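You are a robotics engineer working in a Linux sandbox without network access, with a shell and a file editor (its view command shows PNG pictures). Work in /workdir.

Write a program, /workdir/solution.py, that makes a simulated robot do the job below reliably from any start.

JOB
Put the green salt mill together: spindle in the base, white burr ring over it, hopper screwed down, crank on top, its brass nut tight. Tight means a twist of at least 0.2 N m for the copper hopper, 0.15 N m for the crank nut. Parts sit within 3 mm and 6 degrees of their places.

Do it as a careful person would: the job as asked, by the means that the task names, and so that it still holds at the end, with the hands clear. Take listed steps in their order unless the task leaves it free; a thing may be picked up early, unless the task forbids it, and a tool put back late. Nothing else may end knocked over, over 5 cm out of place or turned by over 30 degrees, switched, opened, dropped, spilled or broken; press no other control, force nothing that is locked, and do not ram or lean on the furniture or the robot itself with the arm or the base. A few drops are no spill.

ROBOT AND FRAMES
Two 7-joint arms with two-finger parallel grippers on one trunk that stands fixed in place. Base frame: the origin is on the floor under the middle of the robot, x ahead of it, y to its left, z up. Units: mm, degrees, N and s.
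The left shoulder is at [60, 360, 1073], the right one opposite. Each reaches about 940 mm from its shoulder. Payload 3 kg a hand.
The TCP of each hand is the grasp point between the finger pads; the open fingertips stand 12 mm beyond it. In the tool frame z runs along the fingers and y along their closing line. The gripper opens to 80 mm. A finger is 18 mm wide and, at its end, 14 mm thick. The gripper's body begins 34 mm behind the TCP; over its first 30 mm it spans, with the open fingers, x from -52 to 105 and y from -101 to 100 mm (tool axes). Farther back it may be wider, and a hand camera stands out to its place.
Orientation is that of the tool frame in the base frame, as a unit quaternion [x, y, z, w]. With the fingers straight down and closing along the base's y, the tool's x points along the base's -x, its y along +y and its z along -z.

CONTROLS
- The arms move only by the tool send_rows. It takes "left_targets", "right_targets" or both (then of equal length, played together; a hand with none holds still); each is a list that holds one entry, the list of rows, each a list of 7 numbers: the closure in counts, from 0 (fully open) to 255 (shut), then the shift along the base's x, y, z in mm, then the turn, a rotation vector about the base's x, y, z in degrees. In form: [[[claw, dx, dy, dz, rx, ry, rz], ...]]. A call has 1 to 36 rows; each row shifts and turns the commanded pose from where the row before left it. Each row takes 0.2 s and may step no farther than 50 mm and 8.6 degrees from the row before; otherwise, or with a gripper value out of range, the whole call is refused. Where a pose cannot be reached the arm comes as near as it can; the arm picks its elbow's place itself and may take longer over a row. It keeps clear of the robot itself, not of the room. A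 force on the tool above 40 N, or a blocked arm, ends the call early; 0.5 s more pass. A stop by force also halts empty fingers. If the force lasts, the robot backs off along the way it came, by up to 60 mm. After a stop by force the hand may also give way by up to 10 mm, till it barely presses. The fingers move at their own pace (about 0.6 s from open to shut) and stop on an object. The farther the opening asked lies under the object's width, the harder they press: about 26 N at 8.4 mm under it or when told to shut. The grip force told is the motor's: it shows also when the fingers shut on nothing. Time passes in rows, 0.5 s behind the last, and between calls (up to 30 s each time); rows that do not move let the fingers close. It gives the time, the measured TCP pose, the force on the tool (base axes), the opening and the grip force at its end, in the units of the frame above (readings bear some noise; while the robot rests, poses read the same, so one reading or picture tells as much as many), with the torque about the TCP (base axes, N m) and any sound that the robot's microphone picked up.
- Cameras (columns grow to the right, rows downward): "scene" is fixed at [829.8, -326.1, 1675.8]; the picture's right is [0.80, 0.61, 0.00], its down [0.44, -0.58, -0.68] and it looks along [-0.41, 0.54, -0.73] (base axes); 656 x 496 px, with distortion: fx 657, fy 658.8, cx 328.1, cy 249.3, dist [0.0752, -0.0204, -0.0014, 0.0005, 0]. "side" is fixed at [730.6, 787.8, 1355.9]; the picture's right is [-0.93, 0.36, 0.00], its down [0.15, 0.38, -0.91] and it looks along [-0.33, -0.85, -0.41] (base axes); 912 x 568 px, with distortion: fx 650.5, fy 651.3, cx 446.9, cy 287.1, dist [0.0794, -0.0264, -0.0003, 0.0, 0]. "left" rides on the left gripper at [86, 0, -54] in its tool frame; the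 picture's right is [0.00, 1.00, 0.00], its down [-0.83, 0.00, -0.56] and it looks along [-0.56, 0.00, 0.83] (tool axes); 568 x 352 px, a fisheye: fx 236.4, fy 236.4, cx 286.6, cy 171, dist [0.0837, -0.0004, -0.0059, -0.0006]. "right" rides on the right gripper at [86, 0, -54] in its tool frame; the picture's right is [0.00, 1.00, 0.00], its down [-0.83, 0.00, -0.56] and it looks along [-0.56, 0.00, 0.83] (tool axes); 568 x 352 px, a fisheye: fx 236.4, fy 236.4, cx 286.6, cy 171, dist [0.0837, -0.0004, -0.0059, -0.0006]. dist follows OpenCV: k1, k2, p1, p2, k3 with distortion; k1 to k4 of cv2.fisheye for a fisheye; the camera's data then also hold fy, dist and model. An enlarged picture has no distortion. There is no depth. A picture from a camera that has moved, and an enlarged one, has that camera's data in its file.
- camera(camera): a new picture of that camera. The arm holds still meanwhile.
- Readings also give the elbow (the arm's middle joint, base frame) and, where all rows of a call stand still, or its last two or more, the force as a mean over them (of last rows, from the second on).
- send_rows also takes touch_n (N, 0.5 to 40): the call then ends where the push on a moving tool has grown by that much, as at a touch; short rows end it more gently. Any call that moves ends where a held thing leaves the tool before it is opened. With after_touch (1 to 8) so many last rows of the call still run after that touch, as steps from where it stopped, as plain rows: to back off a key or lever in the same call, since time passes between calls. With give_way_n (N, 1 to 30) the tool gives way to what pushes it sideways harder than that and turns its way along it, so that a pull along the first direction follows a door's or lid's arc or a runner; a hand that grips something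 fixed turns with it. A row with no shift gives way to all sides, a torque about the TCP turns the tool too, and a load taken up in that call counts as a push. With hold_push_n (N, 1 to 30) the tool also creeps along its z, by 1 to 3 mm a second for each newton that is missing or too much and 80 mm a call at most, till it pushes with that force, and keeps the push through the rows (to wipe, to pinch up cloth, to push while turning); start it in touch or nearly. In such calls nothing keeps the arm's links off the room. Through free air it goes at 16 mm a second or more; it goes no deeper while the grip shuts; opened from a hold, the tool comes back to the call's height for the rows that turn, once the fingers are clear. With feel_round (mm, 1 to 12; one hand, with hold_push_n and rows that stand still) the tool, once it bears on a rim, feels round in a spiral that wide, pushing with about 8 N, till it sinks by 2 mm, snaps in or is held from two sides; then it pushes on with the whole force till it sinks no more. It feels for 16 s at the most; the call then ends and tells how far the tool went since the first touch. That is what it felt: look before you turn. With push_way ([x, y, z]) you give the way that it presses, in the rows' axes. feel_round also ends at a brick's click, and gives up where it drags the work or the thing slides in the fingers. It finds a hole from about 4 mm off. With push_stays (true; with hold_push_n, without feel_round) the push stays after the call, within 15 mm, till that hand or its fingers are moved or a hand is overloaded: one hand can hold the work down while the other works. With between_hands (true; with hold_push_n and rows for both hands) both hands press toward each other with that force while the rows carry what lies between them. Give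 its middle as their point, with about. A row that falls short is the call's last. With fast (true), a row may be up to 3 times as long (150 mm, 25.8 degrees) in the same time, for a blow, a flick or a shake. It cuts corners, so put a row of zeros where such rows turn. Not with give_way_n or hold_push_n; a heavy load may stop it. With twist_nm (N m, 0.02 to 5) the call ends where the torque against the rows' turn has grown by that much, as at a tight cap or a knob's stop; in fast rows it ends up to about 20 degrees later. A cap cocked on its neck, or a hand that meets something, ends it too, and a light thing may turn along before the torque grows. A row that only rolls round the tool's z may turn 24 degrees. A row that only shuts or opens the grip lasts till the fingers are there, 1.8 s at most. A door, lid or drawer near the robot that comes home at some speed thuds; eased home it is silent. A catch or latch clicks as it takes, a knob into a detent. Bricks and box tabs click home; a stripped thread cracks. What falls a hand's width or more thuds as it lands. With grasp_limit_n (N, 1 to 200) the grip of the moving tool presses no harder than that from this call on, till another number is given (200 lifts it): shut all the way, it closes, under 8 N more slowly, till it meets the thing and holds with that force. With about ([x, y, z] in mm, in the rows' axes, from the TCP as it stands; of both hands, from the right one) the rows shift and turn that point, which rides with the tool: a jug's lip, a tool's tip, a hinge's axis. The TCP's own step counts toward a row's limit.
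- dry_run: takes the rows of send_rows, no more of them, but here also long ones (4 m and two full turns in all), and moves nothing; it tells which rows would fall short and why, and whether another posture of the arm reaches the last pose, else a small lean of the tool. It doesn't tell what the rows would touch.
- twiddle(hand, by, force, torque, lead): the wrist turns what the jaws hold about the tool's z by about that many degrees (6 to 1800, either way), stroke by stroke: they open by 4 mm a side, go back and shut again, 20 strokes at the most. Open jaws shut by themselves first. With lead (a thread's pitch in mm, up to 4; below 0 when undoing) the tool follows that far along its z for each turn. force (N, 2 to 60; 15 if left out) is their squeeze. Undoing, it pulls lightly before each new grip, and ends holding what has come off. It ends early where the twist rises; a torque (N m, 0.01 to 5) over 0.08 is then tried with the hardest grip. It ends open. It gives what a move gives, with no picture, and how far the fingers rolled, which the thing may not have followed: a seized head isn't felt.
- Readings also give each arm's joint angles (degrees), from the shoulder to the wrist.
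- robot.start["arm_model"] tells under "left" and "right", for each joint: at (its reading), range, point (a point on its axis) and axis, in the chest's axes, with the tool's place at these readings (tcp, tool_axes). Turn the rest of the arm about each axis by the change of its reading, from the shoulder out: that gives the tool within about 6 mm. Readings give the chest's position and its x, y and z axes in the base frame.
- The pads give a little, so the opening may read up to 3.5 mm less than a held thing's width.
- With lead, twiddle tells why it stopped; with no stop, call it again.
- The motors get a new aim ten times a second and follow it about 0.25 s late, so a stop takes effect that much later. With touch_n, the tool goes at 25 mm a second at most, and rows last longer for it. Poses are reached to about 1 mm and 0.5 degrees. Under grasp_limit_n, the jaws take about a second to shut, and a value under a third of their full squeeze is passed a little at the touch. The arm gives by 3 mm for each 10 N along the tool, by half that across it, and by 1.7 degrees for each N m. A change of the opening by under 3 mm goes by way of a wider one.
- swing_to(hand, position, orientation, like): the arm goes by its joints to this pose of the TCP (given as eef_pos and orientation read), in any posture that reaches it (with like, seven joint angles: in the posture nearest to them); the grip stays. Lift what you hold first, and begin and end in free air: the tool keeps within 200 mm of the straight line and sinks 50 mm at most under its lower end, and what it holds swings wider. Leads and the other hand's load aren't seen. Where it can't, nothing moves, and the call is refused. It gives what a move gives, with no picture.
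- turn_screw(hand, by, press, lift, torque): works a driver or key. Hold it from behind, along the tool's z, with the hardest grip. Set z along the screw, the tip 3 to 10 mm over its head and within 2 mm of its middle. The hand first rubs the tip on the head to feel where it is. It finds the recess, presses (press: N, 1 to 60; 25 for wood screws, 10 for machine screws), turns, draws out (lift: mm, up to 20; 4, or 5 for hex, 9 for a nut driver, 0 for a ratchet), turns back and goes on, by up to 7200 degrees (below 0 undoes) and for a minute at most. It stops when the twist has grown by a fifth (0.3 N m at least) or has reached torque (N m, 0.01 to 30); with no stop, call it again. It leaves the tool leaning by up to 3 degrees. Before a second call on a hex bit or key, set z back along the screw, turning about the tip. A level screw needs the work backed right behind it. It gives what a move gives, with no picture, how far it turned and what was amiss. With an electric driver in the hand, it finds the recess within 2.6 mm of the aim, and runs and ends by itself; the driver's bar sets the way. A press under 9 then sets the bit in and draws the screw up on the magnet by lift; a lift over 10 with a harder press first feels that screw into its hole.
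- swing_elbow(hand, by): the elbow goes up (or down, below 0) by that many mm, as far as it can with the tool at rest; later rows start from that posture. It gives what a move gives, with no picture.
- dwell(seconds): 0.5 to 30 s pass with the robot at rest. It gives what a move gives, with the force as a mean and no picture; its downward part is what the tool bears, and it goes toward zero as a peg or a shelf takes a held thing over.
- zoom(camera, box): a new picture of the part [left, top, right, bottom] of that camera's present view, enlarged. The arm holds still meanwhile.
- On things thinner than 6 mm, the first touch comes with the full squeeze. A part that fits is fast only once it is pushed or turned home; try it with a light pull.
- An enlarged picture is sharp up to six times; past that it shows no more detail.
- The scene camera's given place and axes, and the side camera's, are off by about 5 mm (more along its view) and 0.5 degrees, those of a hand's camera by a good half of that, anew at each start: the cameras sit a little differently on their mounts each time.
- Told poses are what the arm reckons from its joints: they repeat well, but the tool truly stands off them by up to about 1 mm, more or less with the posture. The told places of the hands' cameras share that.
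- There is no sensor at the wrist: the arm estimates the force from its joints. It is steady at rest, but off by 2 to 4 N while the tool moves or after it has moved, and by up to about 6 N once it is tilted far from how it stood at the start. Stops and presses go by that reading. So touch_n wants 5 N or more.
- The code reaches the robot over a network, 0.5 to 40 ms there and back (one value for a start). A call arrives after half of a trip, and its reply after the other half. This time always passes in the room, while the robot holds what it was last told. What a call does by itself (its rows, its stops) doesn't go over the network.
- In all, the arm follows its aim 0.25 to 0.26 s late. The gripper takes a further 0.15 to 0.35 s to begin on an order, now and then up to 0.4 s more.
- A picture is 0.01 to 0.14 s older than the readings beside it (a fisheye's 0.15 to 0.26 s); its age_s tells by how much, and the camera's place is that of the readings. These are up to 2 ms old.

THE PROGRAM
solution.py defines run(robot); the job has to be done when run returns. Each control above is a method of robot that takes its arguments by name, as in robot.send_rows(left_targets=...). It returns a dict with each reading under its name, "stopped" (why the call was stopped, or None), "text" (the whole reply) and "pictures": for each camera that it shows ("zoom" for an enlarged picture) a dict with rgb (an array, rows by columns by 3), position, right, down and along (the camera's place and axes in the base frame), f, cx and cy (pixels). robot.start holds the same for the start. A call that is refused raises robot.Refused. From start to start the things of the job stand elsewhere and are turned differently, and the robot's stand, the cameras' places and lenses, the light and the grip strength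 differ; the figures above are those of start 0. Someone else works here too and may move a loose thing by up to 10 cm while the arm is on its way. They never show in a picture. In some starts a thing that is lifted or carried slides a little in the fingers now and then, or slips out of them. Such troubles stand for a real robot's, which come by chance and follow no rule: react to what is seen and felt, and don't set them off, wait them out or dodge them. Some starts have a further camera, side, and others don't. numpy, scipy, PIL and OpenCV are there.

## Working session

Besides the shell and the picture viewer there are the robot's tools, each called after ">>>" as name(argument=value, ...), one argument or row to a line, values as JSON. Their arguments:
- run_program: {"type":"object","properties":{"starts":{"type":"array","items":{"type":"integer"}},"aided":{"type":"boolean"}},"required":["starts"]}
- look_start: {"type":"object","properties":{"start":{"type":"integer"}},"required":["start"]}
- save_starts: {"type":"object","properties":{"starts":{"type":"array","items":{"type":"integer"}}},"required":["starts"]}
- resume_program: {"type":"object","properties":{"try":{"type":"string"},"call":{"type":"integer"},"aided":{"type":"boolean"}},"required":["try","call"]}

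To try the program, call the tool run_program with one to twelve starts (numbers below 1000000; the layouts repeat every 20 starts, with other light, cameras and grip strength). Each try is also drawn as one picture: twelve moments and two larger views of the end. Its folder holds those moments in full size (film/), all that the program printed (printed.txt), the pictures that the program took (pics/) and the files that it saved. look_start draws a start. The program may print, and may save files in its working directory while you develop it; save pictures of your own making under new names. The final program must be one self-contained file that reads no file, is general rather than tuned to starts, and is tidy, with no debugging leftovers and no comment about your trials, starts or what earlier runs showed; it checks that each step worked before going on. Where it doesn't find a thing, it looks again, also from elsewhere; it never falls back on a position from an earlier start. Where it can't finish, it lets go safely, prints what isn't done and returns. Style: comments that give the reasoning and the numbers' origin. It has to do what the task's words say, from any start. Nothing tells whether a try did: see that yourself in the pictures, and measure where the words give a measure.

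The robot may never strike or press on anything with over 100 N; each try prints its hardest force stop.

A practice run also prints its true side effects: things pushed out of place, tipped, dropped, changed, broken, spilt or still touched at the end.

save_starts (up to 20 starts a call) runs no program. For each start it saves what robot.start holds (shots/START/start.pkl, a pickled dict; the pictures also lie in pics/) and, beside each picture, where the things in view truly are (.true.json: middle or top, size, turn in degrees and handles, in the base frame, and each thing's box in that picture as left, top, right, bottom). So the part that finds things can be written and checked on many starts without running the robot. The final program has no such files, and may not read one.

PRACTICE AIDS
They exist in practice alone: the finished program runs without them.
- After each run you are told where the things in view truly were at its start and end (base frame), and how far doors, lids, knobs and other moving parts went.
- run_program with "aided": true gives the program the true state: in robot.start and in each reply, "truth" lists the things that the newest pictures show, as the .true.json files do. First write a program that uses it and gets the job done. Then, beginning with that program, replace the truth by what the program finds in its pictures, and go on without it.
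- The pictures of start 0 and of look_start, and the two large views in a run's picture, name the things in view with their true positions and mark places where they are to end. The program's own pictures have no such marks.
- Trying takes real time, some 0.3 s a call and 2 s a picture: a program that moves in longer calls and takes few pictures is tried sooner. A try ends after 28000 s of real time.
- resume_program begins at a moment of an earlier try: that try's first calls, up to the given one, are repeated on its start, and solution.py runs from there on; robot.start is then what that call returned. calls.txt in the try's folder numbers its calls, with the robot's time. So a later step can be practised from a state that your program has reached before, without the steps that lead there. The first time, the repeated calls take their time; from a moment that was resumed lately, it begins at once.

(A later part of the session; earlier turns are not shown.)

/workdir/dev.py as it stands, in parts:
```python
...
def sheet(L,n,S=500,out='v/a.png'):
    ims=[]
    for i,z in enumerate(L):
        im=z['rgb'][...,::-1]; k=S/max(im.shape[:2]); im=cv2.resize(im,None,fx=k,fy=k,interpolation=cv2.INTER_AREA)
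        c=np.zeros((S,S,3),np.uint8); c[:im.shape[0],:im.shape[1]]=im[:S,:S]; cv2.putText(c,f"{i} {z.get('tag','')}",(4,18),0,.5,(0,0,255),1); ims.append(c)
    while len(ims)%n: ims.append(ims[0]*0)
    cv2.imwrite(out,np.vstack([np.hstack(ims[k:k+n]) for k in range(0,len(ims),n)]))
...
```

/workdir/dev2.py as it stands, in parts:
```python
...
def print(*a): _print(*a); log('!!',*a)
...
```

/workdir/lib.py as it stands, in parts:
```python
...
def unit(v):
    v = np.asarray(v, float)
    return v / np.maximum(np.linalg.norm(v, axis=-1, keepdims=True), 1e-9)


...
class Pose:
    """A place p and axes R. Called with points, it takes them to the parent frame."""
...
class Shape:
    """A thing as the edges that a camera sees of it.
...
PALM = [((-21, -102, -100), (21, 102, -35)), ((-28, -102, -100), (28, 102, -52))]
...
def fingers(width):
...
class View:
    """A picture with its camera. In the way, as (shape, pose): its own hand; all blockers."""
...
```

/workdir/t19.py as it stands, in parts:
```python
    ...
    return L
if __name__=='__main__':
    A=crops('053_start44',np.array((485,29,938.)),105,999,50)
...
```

```bash
cd /workdir && for s in 15 46 41; do echo "== $s"; n=$(grep -n "met something\|fell short" runs/054_start$s/log.txt | head -1 | cut -d: -f1); sed -n "$((n-9)),$((n+3))p" runs/054_start$s/log.txt | grep -v "fit#\|cand " | cut -c1-330; done; echo == 43; grep -n "truth\|!!\|stopped\|\] p" runs/054_start43/log.txt | cut -c1-260 | head -30
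```

```text
== 15
    truth [('hopper', [508.0, -146.0, 970.0], -7.0, 0)]
    held [15.5, -0.4, 62.5] ax[-14.9, 0.4] down yaw-75.8
  HELD hopper true-est [0.2, -0.0, 0.4] true-prior [0.6, -0.2, 0.5] tilt true 0 est 0.2
    [231.8] right send_rows {'touch_n': 8} -> [603.6, -148.9, 1031.9] yaw 210 tilt 60 w=54.9 gf=26.5 F=[-0.2, -2.0, -1.4] Tz=0.16 | 
    [233.1] right send_rows {'touch_n': 8} -> [604.4, -149.2, 1025.4] yaw 210 tilt 59 w=54.9 gf=26.5 F=[-0.4, -1.1, -0.1] Tz=-0.06 | 
!! the hopper met something on its way down
[233.1 cpu 66] recover
[239.5 cpu 66] pick hopper
[239.5 cpu 66] plan_grasp hopper
== 46
    truth [('nut', [463.0, -181.0, 941.0], -124.0, 0)]
    held [2.8, 0.2, 15.0] ax[-15.0, 0.2] down yaw-65.4
  HELD nut true-est [0.1, -0.8, 0.0] true-prior [0.2, -0.7, -0.3] tilt true 0 est 0.2
    [239.1] right send_rows {'touch_n': 8} -> [416.9, -103.3, 1011.7] yaw 210 tilt 50 w=22.7 gf=23.7 F=[0.3, 1.5, -2.6] Tz=0.07 | 
    [244.5] right send_rows {'touch_n': 8} -> [416.7, -103.2, 974.0] yaw 210 tilt 48 w=22.7 gf=24.1 F=[0.8, 1.6, -3.4] Tz=0.16 | 
!! the nut met something on its way down
[244.5 cpu 48] recover
[253.9 cpu 48] pick nut
[253.9 cpu 48] plan_grasp nut
== 41
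    held [15.7, -0.1, 62.2] ax[-15.1, 0.0] down yaw-122.3
  HELD hopper true-est [0.1, 0.0, 0.3] true-prior [0.2, -0.0, 0.3] tilt true 0 est 0.3
    [161.2] right send_rows {'touch_n': 10} -> [494.6, 364.7, 1131.0] yaw 180 tilt 60 w=55.6 gf=22.0 F=[-0.9, 2.0, -0.9] Tz=-0.35 | 
    [168.9] right send_rows {'touch_n': 8} -> [494.0, 364.8, 1023.0] yaw 180 tilt 60 w=55.6 gf=22.3 F=[-0.6, 0.5, -0.2] Tz=-0.14 | 
    [174.2] right send_rows {'touch_n': 8} -> [494.0, 365.0, 951.8] yaw 180 tilt 60 w=55.1 gf=21.1 F=[-1.4, 1.6, 2.5] Tz=-0.28 | 
!! the right arm fell short of its goal
[179.0 cpu 39] recover
== 43
5:[17.2 cpu 6] pick burr ring
19:[19.9 cpu 28] plan_grasp burr ring
27:[46.1 cpu 30] plan_grasp burr ring
36:[68.2 cpu 30] put_down right
38:    truth [('ring', [560.0, -222.0, 944.0], -66.0, 0)]
46:    [97.9] right send_rows {'touch_n': 8} -> [537.3, -50.3, 942.2] yaw 180 tilt 56 w=38.4 gf=38.2 F=[0.9, 1.3, 1.5] Tz=-0.1 | stopped in row 28 (right hand): the force on the tool changed by as much as was asked; the commanded pose now lies on the row's lin
47:    truth [('ring', [540.0, -94.0, 938.0], -90.0, 90)]
58:!! burr ring [540.0, -94.0, 938.0] 90 [-0.97  0.01  0.24]
59:[103.8 cpu 39] pick hopper
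60:[103.8 cpu 39] plan_grasp hopper
65:[119.0 cpu 40] plan_grasp hopper
74:[141.1 cpu 41] put_down right
76:    truth [('hopper', [686.0, -213.0, 969.0], 41.0, 0)]
83:    [163.9] right send_rows {'touch_n': 8} -> [569.9, 211.7, 1023.1] yaw 210 tilt 60 w=0.0 gf=32.0 F=[-0.3, 1.0, 0.0] Tz=-0.01 | stopped in row 36 (right hand): the held thing left the tool; the commanded pose is now the measured one
84:!! the hopper slipped out of the fingers
87:[169.9 cpu 42] pick hopper
88:[169.9 cpu 42] plan_grasp hopper
90:    truth [('hopper', [366.0, 370.0, 37.0], 34.0, 0)]
132:!! the hopper is nowhere to be seen
134:[296.0 cpu 105] pick hopper
173:!! the hopper is nowhere to be seen
175:[412.0 cpu 166] pick nut
215:[519.4 cpu 223] plan_grasp nut
223:[533.3 cpu 229] plan_grasp nut
226:    truth [('crank', [682.0, 17.0, 937.0], -8.0, 0), ('drawer', [725.0, 436.0, 770.0], None, None)]
233:[570.2 cpu 230] put_down left
235:    truth [('nut', [604.0, 88.0, 942.0], 10.0, 0), ('drawer', [725.0, -22.0, 770.0], None, None), ('drawer', [725.0, 436.0, 770.0], None, None)]
242:    [585.9] left send_rows {} -> [588.7, 194.8, 1123.7] yaw -149 tilt 49 w=0.0 gf=32.0 F=[-0.6, 1.2, -2.0] Tz=-0.06 | heard: thud / stopped in row 13 (left hand): the held thing left the tool; the commanded pose is now the measured one
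243:!! the nut slipped out of the fingers
245:[591.1 cpu 232] pick nut
```

```bash
cd /workdir && python3 - <<'E'
import cv2,numpy as np,glob
ims=[]
for s in (15,46,41):
    im=cv2.imread(f'runs/054_start{s}/film.png'); ims.append(cv2.resize(im[400:],None,fx=.7,fy=.7))
im=cv2.imread('runs/054_start43/film.png'); ims.append(cv2.resize(im[:600],None,fx=.7,fy=.7))
cv2.imwrite('v/a.png',np.vstack([np.hstack(ims[:2]),np.hstack(ims[2:])]))
E
```

```text
(no output)
```

View /workdir/v/a.png

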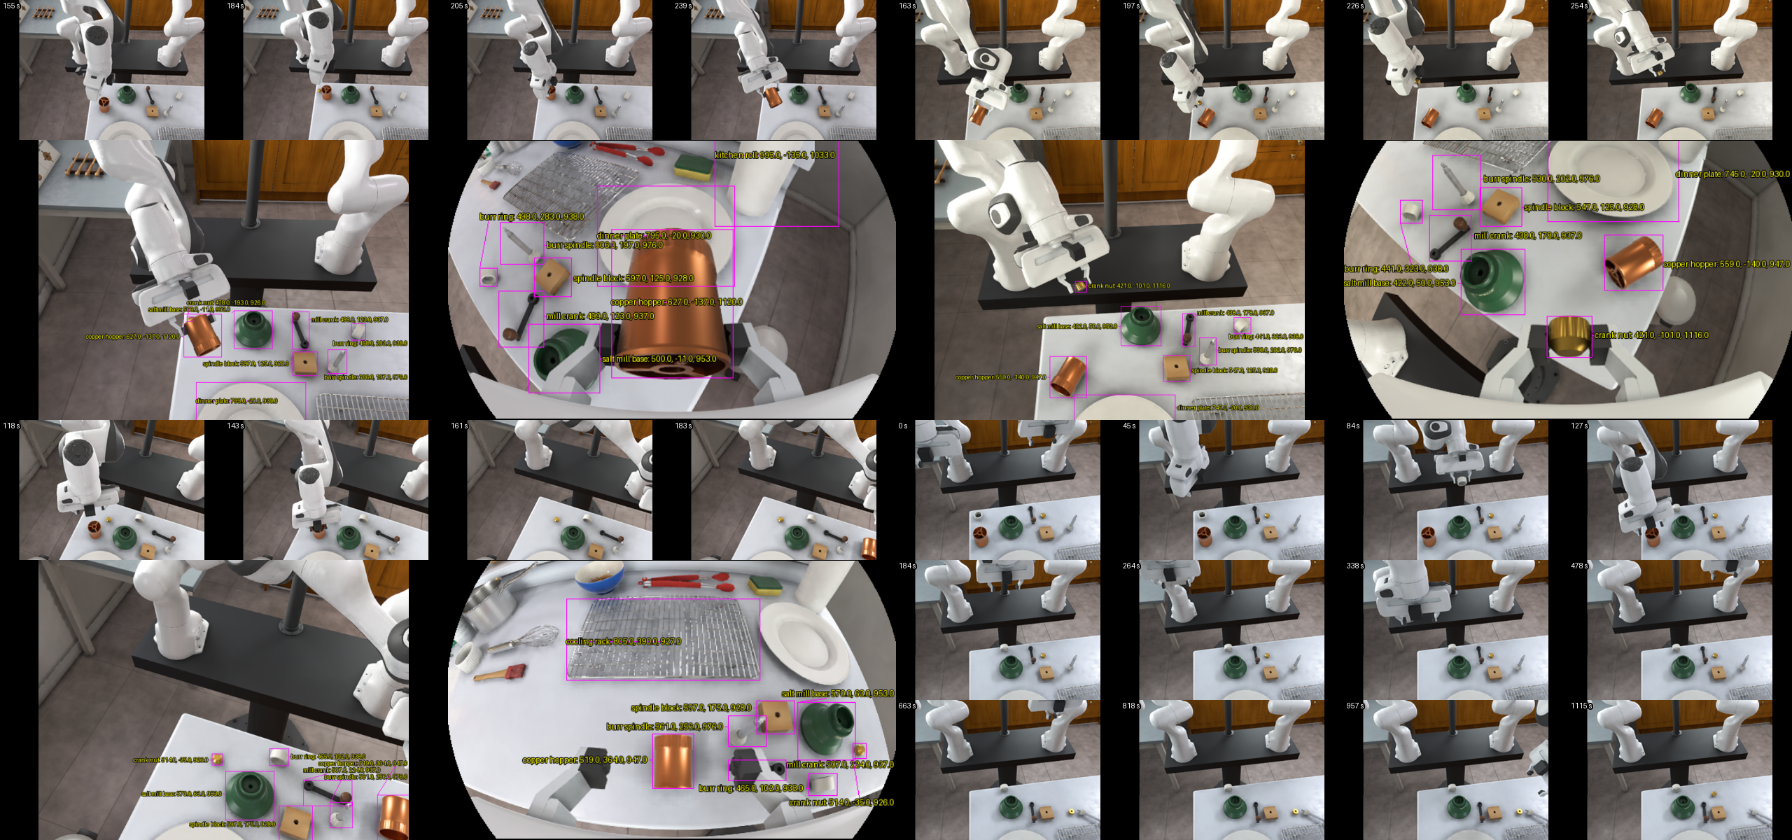

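```bash
cd /workdir; cat > t21.py <<'E'
from dev import *
import glob
def load(f):
    r=pickle.load(open(f,'rb')); c=Pose(*r['camera'])
    v=View(dict(rgb=cv2.imdecode(r['png'],1),position=c.p,right=c.R[:,0],down=c.R[:,1],along=c.R[:,2],f=r['focal'][0],fy=r['focal'][1],cx=r['centre'][0],cy=r['centre'][1]))
    v.tool=Pose(*r['tool']); v.hand=[(Shape(boxes=PALM+fingers(r.get('width',80))),v.tool)]; r['view']=v; r['name']=f[5:8]+'/'+f.split('start')[1].replace('/data_',':')[:-4]; return r
if __name__=='__main__':
    L=[]
    for f in sorted(glob.glob('runs/054*/data_*.pkl')):
        r=load(f)
        if r['kind']=='end':
            v=r['view']; c=np.array(r['truth']['ring']['centre']); ax=unit(r['axes']['ring']*(1,1,0)); d=unit(v.camera.p-c)@ax
            L.append(dict(rgb=v.rgb,tag=f"{r['name']} {'TOP' if d>0 else 'FOOT'} {d:.2f}"))
    print(len(L)); sheet(L,4,440)
E
python3 t21.py
```

```text
12
```

View /workdir/v/a.png

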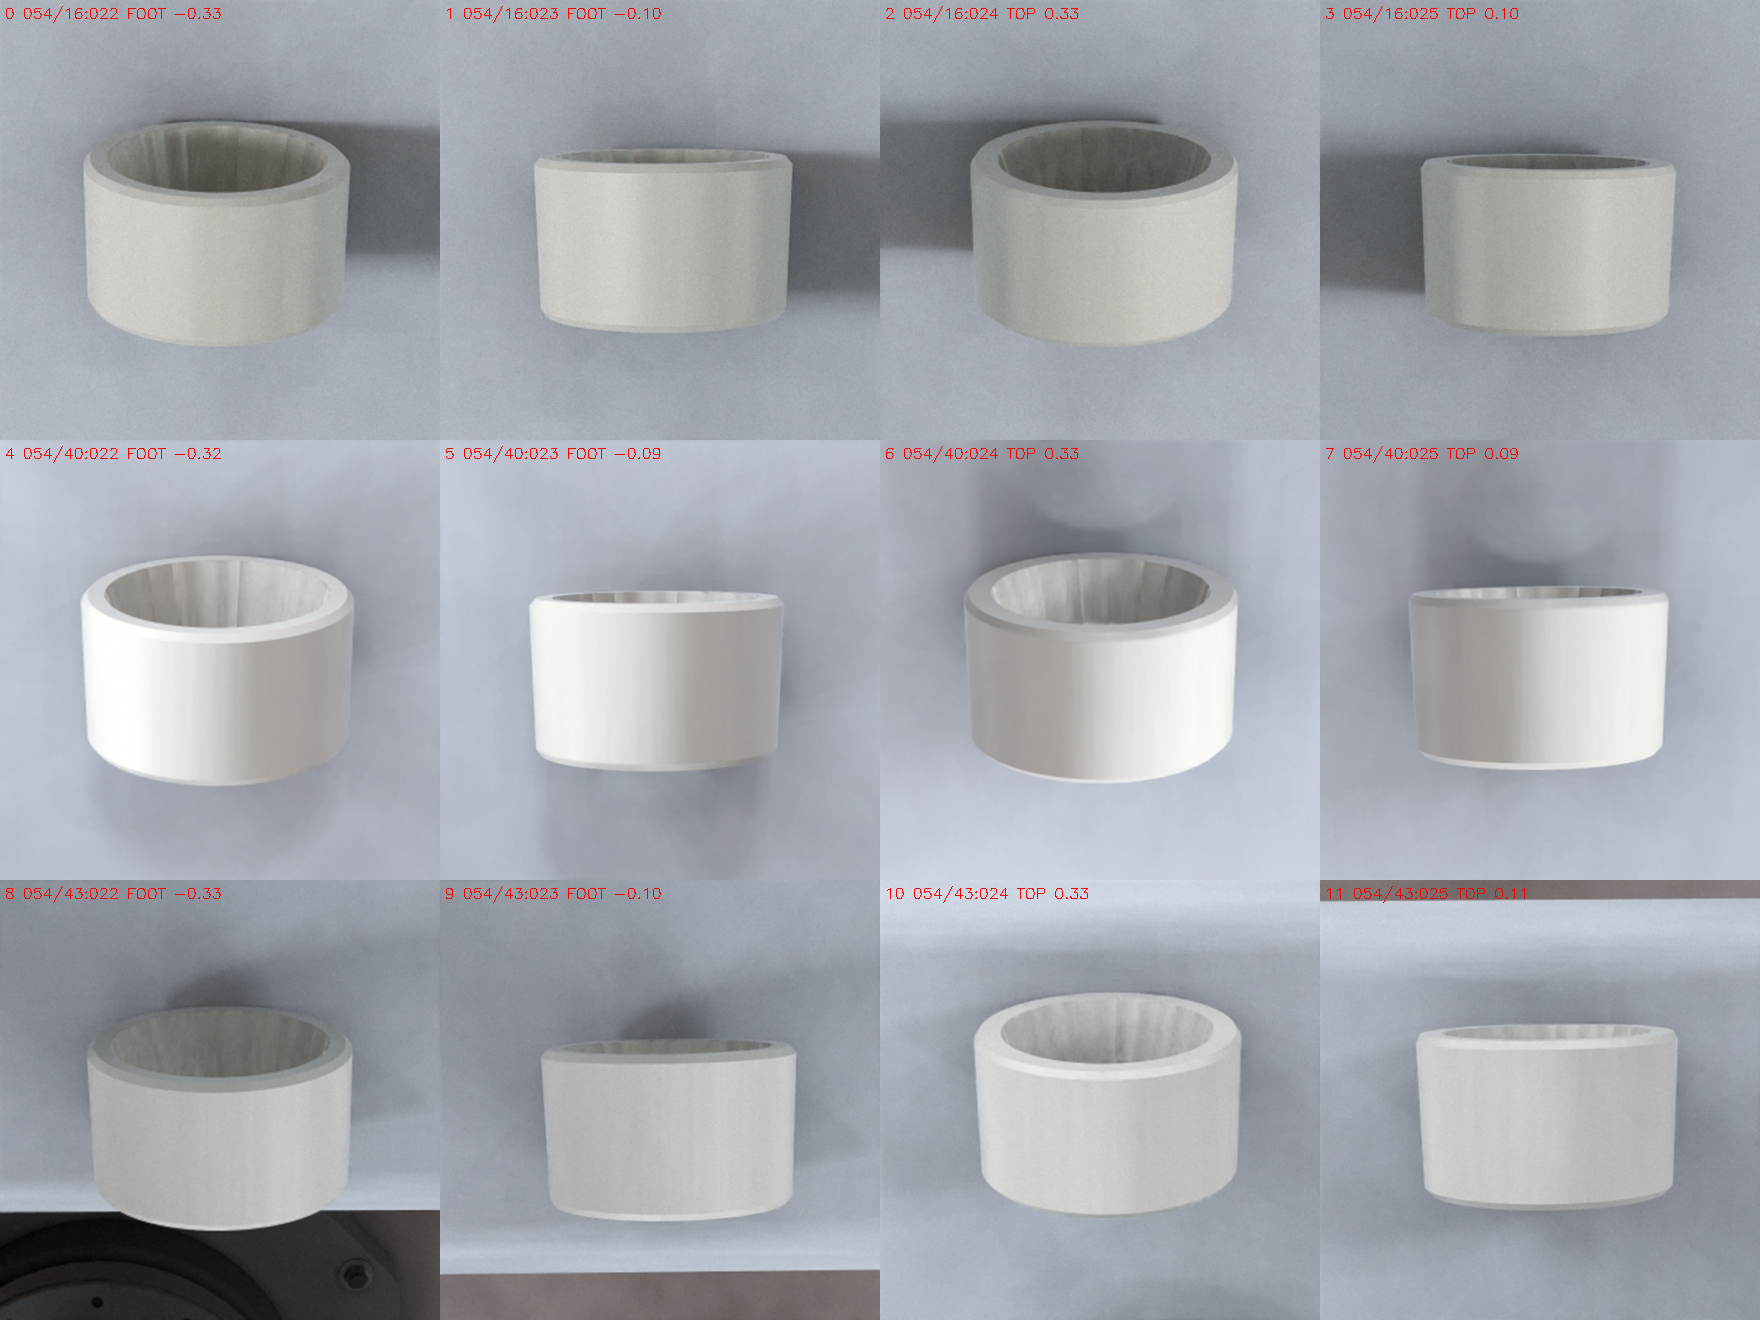

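```bash
cd /workdir && wc -l src/*.py && cat src/0_head.py src/1_geometry.py src/2_shapes.py
```

```text
   11 src/0_head.py
  198 src/1_geometry.py
  149 src/2_shapes.py
  298 src/3_vision.py
  251 src/4_arm.py
  172 src/5_table.py
  710 src/6_job.py
 1789 total
"""Put the salt mill together: spindle, burr ring, hopper, crank, nut."""
import contextlib
import itertools

import cv2
import numpy as np
from scipy.spatial.transform import Rotation

EX, EY, EZ = np.eye(3)


# ---------------------------------------------------------------------------
# Poses
# ---------------------------------------------------------------------------

def unit(v):
    v = np.asarray(v, float)
    return v / np.maximum(np.linalg.norm(v, axis=-1, keepdims=True), 1e-9)


def turn(vector):
    """Rotation matrix (or a stack of them) of a rotation vector in degrees."""
    return Rotation.from_rotvec(np.array(vector, float), degrees=True).as_matrix()


def turn_of(matrix):
    return Rotation.from_matrix(matrix).as_rotvec(degrees=True)


def angle_between(a, b):
    return float(np.degrees(np.arccos(np.clip(unit(a) @ unit(b), -1, 1))))


def swing(a, b):
    """The shortest rotation that takes direction a to direction b."""
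    return turn(unit(np.cross(a, b)) * angle_between(a, b))


def bearing(v):
    return float(np.degrees(np.arctan2(v[1], v[0])))


def heading(degrees):
    return turn(EZ * degrees) @ EX


def wrap(angle, period=360.0):
    return (angle + period / 2) % period - period / 2


def apart(a, b):
    """Distance seen from above."""
    return float(np.hypot(a[0] - b[0], a[1] - b[1]))


class Pose:
    """A place p and axes R. Called with points, it takes them to the parent frame."""

    def __init__(self, p=(0, 0, 0), R=np.eye(3)):
        self.p, self.R = np.array(p, float), np.array(R, float)

    def __call__(self, points):
        return np.asarray(points, float) @ self.R.T + self.p

    def __matmul__(self, other):
        return Pose(self(other.p), self.R @ other.R)

    def inverse(self):
        return Pose(-self.R.T @ self.p, self.R.T)

    def shifted(self, by):
        return Pose(self.p + by, self.R)

    def turned(self, vector, about):
        R = turn(vector)
        return Pose(R @ (self.p - about) + about, R @ self.R)

    @property
    def axis(self):
        return self.R[:, 2]


def raised(pose, height):
    """The pose at that height, if it is lower."""
    return pose.shifted(EZ * max(0, height - pose.p[2]))


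def turn_between(a, b):
    return float(np.linalg.norm(turn_of(a.R @ b.R.T)))


# ---------------------------------------------------------------------------
# What the parts look like (mm; each in its own frame, z up from its foot).
# All sizes were measured from enlarged hand camera pictures.
# ---------------------------------------------------------------------------

class Shape:
    """A thing as the edges that a camera sees of it.

    bodies: (x, outline) of solids of revolution; they hide what is behind them
    rims:   (x, radius, z) of circular edges
    flanks: (x, r0, z0, r1, z1) of cylinders and cones, seen by their two sides
    lines:  (from, to) of straight edges
    boxes:  (low corner, high corner) of further solids
    """
    CELL = 0.125

    def __init__(self, bodies=(), rims=(), flanks=(), lines=(), boxes=()):
        self.bodies, self.rims, self.flanks = list(bodies), list(rims), list(flanks)
        self.boxes = boxes
        self.sections = [(x, self._filled(outline)) for x, outline in bodies]
        self.cloud = self._surface()
        points, tangents = [np.zeros((0, 3))], [np.zeros((0, 3))]
        for x, r, z in rims:
            a = np.linspace(0, 2 * np.pi, int(np.clip(4 * r, 12, 100)), endpoint=False)
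            points.append(np.c_[x + r * np.cos(a), r * np.sin(a), z + 0 * a])
            tangents.append(np.c_[-np.sin(a), np.cos(a), 0 * a])
        for a, b in lines:
            along = self._along(a, b)
            points.append(along[0])
            tangents.append(along[1])
        self.points, self.tangents = np.vstack(points), np.vstack(tangents)

    @staticmethod
    def _along(a, b):
        a, b = np.array(a, float), np.array(b, float)
        n = int(np.clip(np.linalg.norm(b - a) / 1.2, 5, 40))
        return a + (np.arange(n)[:, None] + 1) / (n + 1) * (b - a), np.tile(unit(b - a), (n, 1))

    def _filled(self, outline):
        """The body's section, shrunk by 0.4 mm so that it does not hide its own edges."""
        corners = np.round(np.array(outline) / self.CELL).astype(np.int32)
        width, height = corners.max(0) + 2
        half = cv2.fillPoly(np.zeros((height, width), np.uint8), [corners], 1)
        whole = cv2.erode(np.hstack([half[:, ::-1], half]), np.ones((7, 7)), borderValue=0)
        return whole[:, width:] > 0

    def _surface(self):
        """Points about 5 mm apart all over the solids, for judging clearance."""
        points = [np.zeros((0, 3))]
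        for x, outline in self.bodies:
            for a, b in zip(outline, outline[1:] + outline[:1]):
                for r, z in np.linspace(a, b, 1 + int(np.hypot(*np.subtract(a, b)) / 5), False):
                    around = np.linspace(0, 2 * np.pi, 4 + int(1.3 * r), False)
                    points.append(np.c_[x + r * np.cos(around), r * np.sin(around), z + 0 * around])
        for low, high in self.boxes:
            ticks = [np.linspace(a, b, 2 + int((b - a) / 6)) for a, b in zip(low, high)]
            points.append(np.reshape(np.meshgrid(*ticks), (3, -1)).T)
        return np.vstack(points)

    def topped(self, other, height):
        """This shape with another round one on the same axis, its foot at that height."""
        return Shape(
            self.bodies + [(x, [(r, z + height) for r, z in outline]) for x, outline in other.bodies],
            self.rims + [(x, r, z + height) for x, r, z in other.rims],
            self.flanks + [(x, r0, z0 + height, r1, z1 + height) for x, r0, z0, r1, z1 in other.flanks])

    def hides(self, points, eye):
        way = unit(eye - points)
        hidden = np.zeros(len(points), bool)
        for x, section in self.sections:
            nearest = ((np.array([x, 0, 0]) - points)[:, :2] * way[:, :2]).sum(1)
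            nearest /= np.maximum((way[:, :2] ** 2).sum(1), 1e-6)
            first = np.clip(nearest - 90, 0.5, 60)
            steps = (first[:, None] + np.arange(0, 150, 0.75))[..., None]
            q = (points[:, None] + steps * way[:, None]).astype(np.float32) / self.CELL
            r = np.hypot(q[..., 0] - x / self.CELL, q[..., 1]).astype(int)
            z = q[..., 2].astype(int)
            hidden |= section[np.clip(z, 0, len(section) - 1),
                              np.minimum(r, section.shape[1] - 1)].any(1)
        for low, high in self.boxes:
            with np.errstate(divide="ignore", invalid="ignore"):
                a, b = (np.array(low) - points) / way, (np.array(high) - points) / way
            enters, leaves = np.minimum(a, b).max(1), np.maximum(a, b).min(1)
            hidden |= leaves > np.maximum(enters, 0) + 0.5
        return hidden

    def edges(self, pose, eye, blockers=()):
        """Points and tangents, in the shape's frame, of the edges in sight of the eye."""
        own_eye = pose.inverse()(eye)
        points, tangents = [self.points], [self.tangents]
        for x, r0, z0, r1, z1 in self.flanks:
            dx, dy, height = own_eye - (x, 0, z0)
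            grazing = (r0 + (r1 - r0) * height / (z1 - z0)) / max(np.hypot(dx, dy), 1e-6)
            for side in (-1, 1) if abs(grazing) < 1 else ():
                a = np.arctan2(dy, dx) + side * np.arccos(grazing)
                along = self._along((x + r0 * np.cos(a), r0 * np.sin(a), z0),
                                    (x + r1 * np.cos(a), r1 * np.sin(a), z1))
                points.append(along[0])
                tangents.append(along[1])
        points, tangents = np.vstack(points), np.vstack(tangents)
        seen = ~self.hides(points, own_eye)
        for shape, place in blockers:
            seen &= ~shape.hides((place.inverse() @ pose)(points), place.inverse()(eye))
        return points[seen], tangents[seen]


def polygon(sides, across_flats, z):
    """Its edges; two of them lie across x."""
    radius = across_flats / 2 / np.cos(np.pi / sides)
    corners = [heading(360 / sides * (k + 0.5)) * radius + EZ * z for k in range(sides + 1)]
    return list(zip(corners, corners[1:]))


def prism(sides, across_flats, low, high):
    foot = polygon(sides, across_flats, low)
    return foot + polygon(sides, across_flats, high) + [(a, a + EZ * (high - low)) for a, _ in foot]


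BASE = Shape(
    bodies=[(0, [(0, 0), (54, 0), (55, 1), (55, 9), (40, 22), (32, 40), (32, 59), (25, 59),
                 (25, 69), (24, 70), (21.5, 70), (20.5, 69), (20.5, 56), (5.5, 56), (4.3, 55),
                 (4.3, 40), (0, 40)])],
    rims=[(0, 54.7, 0.8), (0, 54.9, 9.2), (0, 31.9, 59), (0, 25, 68.9), (0, 24, 70),
          (0, 21.5, 70), (0, 20.4, 68.9), (0, 20.5, 56), (0, 5.5, 56), (0, 4.3, 54.9)],
    flanks=[(0, 32, 40, 32, 59)])
SPINDLE = Shape(
    bodies=[(0, [(0, 0), (3, 0), (4, 1), (4, 13), (15, 13), (8, 33), (6, 33), (6, 97.6),
                 (4, 97.6), (4, 107), (3, 107), (3, 115.6), (2, 116.7), (0, 116.7)])],
    rims=[(0, 15.05, 13.1), (0, 6, 33), (0, 6, 97.6), (0, 4.3, 106.7), (0, 1.9, 116.7)],
    flanks=[(0, 4, 1, 4, 13), (0, 15, 13, 9.3, 33), (0, 6, 33, 6, 97.6),
            (0, 4.3, 97.6, 4.3, 106), (0, 2.9, 108, 2.9, 115)])
RING = Shape(
    bodies=[(0, [(15.5, 0), (19, 0), (20, 1), (20, 21), (19.3, 22), (16, 22), (12, 12)])],
    rims=[(0, 20, 1), (0, 20, 21), (0, 19.3, 22), (0, 15.95, 22)],
    flanks=[(0, 20, 1, 20, 21)])
HOPPER = Shape(
    bodies=[(0, [(25.5, 0), (29, 0), (29, 17), (27.5, 20), (27.5, 70), (28.5, 72), (27.8, 74),
                 (25.7, 74), (25.7, 30), (16, 14), (25.5, 12)])],
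    rims=[(0, 29, 0), (0, 28.45, 71.9), (0, 27.8, 74), (0, 25.75, 74), (0, 10.5, 74),
          (0, 6.6, 74)],
    flanks=[(0, 29, 0, 29, 17), (0, 27.45, 20, 27.45, 70)])
NUT = Shape(
    bodies=[(0, [(4.2, 0), (11.6, 0), (12, 1), (12, 12), (7, 17), (0, 17), (0, 12), (3.1, 12),
                 (3.1, 1.1)])],
    rims=[(0, 11.6, 0.2), (0, 12, 12), (0, 7, 17), (0, 4.2, 0), (0, 3.1, 1.1)],
    flanks=[(0, 12, 1, 12, 12), (0, 12, 12, 7, 17)])
# The spindle's upper end alone: shaft, hexagon and threaded tip.
SPINDLE_END = Shape(
    bodies=[(0, [(0, 60), (6, 60), (6, 97.6), (4.1, 97.6), (4.1, 106.5), (2.9, 107.6),
                 (2.9, 115.6), (2, 116.7), (0, 116.7)])],
    rims=[(0, 6, 97.6), (0, 2, 116.7)],
    flanks=[(0, 6, 90, 6, 97.6), (0, 2.9, 108, 2.9, 115)],
    lines=prism(6, 8.1, 97.7, 106.7) + polygon(6, 6.7, 107.7))
# The crank's frame is at its hub, x along its arm.
KNOB_X = 80.0
CRANK = Shape(
    bodies=[(0, [(4.5, 0), (11, 0), (11, 10.2), (4.5, 10.2)]),
            (KNOB_X, [(0, 4), (5.5, 4), (6.9, 12), (11.3, 20), (11.3, 31), (6, 37), (0, 38)])],
    boxes=[((8, -5.7, 0.3), (86.7, 5.7, 3.9))],
    rims=[(0, 10.95, 0), (0, 10.95, 10.2), (KNOB_X, 11.3, 31)],
    flanks=[(0, 10.95, 0, 10.95, 10.2), (KNOB_X, 5.5, 4, 6.9, 12), (KNOB_X, 6.9, 12, 11.3, 20),
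            (KNOB_X, 11.3, 20, 11.3, 31), (KNOB_X, 11.3, 31, 7, 36.5)],
    lines=polygon(6, 8.4, 10.2)
    + [((10, y, z), (87, y, z)) for y in (-6, 6) for z in (0, 4.2)]
    + [((87.1, -6, z), (87.1, 6, z)) for z in (0, 4.2)])
HUB = Shape(CRANK.bodies[:1], CRANK.rims[:2], CRANK.flanks[:1])
BLOCK = Shape(boxes=[((-27.7, -27.7, 0), (27.7, 27.7, 19.8))], rims=[(0, 4.5, 20)],
              lines=prism(4, 56, 0, 20))


class Part:
    """A part of the mill.

    tint:  its colour against the table's as log(red / green), log(blue / green)
    width: what the fingers close on
    grips: how far up from its foot the middle of the pads may be, the best first
    entry: the height of its foot over the table just before it meets the mill
    lands: that height once it bears on the mill, and seat: in the finished mill
    play:  how far off the axis it may be and still find its way in
    fallen: the tilts about x at which it can come to rest after a fall
    """

    def __init__(self, name, shape, tint, width=0, grips=(), entry=0, lands=0, seat=0, play=0,
                 fallen=()):
        self.name, self.shape, self.tint, self.fallen = name, shape, tint, fallen
        self.width, self.grips = width, grips
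        self.entry, self.lands, self.seat, self.play = entry, lands, seat, play
        self.round = not shape.boxes
        self.box = shape.cloud.min(0), shape.cloud.max(0)
        self.middle = np.mean(self.box, axis=0)
        self.radius = float(np.linalg.norm(shape.cloud - self.middle, axis=1).max())
        self.height = float(shape.cloud[:, 2].max())
        # True shapes match 0.7 to 0.95 of their edges and chance arrangements under 0.5;
        # the mirroring spindle and the mill with its faint rims match less, truly and by chance.
        self.sure = 0.45 if name in ("spindle", "mill") else 0.55

    def resting(self, tilt):
        """Its pose when it rests at that tilt with its middle over the origin."""
        # On its side the crank also dips, until both its ends touch.
        dips = (0,) if self.round or not tilt else range(-5, 6)
        poses = [Pose(R=turn(EY * dip) @ turn(EX * tilt)) for dip in dips]
        poses = [pose.shifted(-np.r_[pose(self.middle)[:2], pose(self.shape.cloud)[:, 2].min()])
                 for pose in poses]
        return min(poses, key=lambda pose: pose(self.middle)[2])


GREEN, COPPER, BRASS, PLAIN = (-0.37, -0.29), (0.44, -0.39), (0.18, -0.52), (0.02, -0.03)
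# The spindle's cone stands on the pocket's floor (56), its pin 13 below; the ring is on that
# floor too; the hopper on the shoulder; the crank on the shaft's end; the nut on the crank.
# Hopper and nut land on their threads, 3.2 turns of 2 mm and 5.5 turns of 1 mm above their seats.
spindle = Part("spindle", SPINDLE, PLAIN, 12, (86, 76, 66, 56, 44), 63, 43, 43, 2.2, fallen=(96.1,))
ring = Part("burr ring", RING, PLAIN, 40, (20, 15), 76, 56, 56, 1.0, fallen=(90,))
hopper = Part("hopper", HOPPER, COPPER, 55, (61,), 100, 66, 59.5, 1.0, fallen=(90.4,))
crank = Part("crank", CRANK, PLAIN, 22, (8,), 164, 140.6, 140.6, 0.9, fallen=(77, -77))
nut = Part("nut", NUT, BRASS, 24, (8,), 165, 156.3, 150.8, 1.0, fallen=(90, 135, 180))
PARTS = (spindle, ring, hopper, crank, nut)
# No part of the mill, but it stands among them and the fingers must keep clear of it.
block = Part("wooden block", BLOCK, (0.24, -0.34))

# The dark pads run from 5 mm behind the TCP to the fingertips, so their middle is here:
PAD_MIDDLE = 3.5


def pad_edges(width):
    """The outlines of both pads as the hand's camera sees them, in the tool frame."""
    lines = [((8.75, 9.3, -5.2), (8.75, 9.3, 7.8)), ((8.75, 8.15, -5.2), (-8.75, 8.15, -5.2)),
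             ((-8.75, 1, -5.2), (-8.75, 8.15, -5.2)), ((8.75, 1, -5.2), (8.75, 8.15, -5.2)),
             ((8.75, 2, 9.85), (8.75, 12, 9.85))]
    return Shape(lines=[[(x, side * (width / 2 + y), z) for x, y, z in line]
                        for line in lines for side in (-1, 1)])


# Boxes in the tool frame: the palm; then a box on its side, the camera, its stalk, the wrist.
PALM = [((-21, -102, -100), (21, 102, -35)), ((-28, -102, -100), (28, 102, -52))]
BODY = PALM + [((-53, -18, -84), (-21, 18, -43)), ((68, -16, -76), (96, 16, -34)),
               ((96, -16, -76), (106, 16, -44)), ((28, -8, -100), (70, 8, -62)),
               ((-45, -32, -300), (45, 32, -98)), ((-32, -70, -300), (32, 95, -98))]


def fingers(width):
    boxes = []
    for side in (-1, 1):
        for x, y0, y1, z0, z1 in ((9, 0, 14, -5, 12), (11, 8, 27, -35, -5)):
            ys = sorted((side * (width / 2 + y0), side * (width / 2 + y1)))
            boxes.append(((-x, ys[0], z0), (x, ys[1], z1)))
    return boxes


def low_points(width):
    """Points under each fingertip, the box on the palm and the camera, with 3 mm to spare."""
    def grid(xs, ys, z):
        return np.array(list(itertools.product(np.linspace(*xs, 6), np.linspace(*ys, 6), [z])))
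    return [*(grid((-12, 12), (side * width / 2, side * (width / 2 + 18)), 12) for side in (-1, 1)),
            grid((-60, -40), (-22, 22), -44), grid((80, 109), (-19, 19), -40)]


def corners(boxes):
    return np.array([corner for low, high in boxes for corner in itertools.product(*zip(low, high))])


def gap(boxes, hands, cloud):
    """The least distance (up to 25 mm) from a cloud of points to the boxes of a hand's poses."""
    low, high = np.array(boxes, np.float32).transpose(1, 0, 2)
    points = np.vstack([hand.inverse()(cloud) for hand in hands]).astype(np.float32)
    points = points[((points > low.min(0) - 25) & (points < high.max(0) + 25)).all(1), None]
    outside = np.maximum(np.maximum(low - points, points - high), 0)
    return float(np.sqrt((outside ** 2).sum(2).min(initial=25 ** 2)))
```

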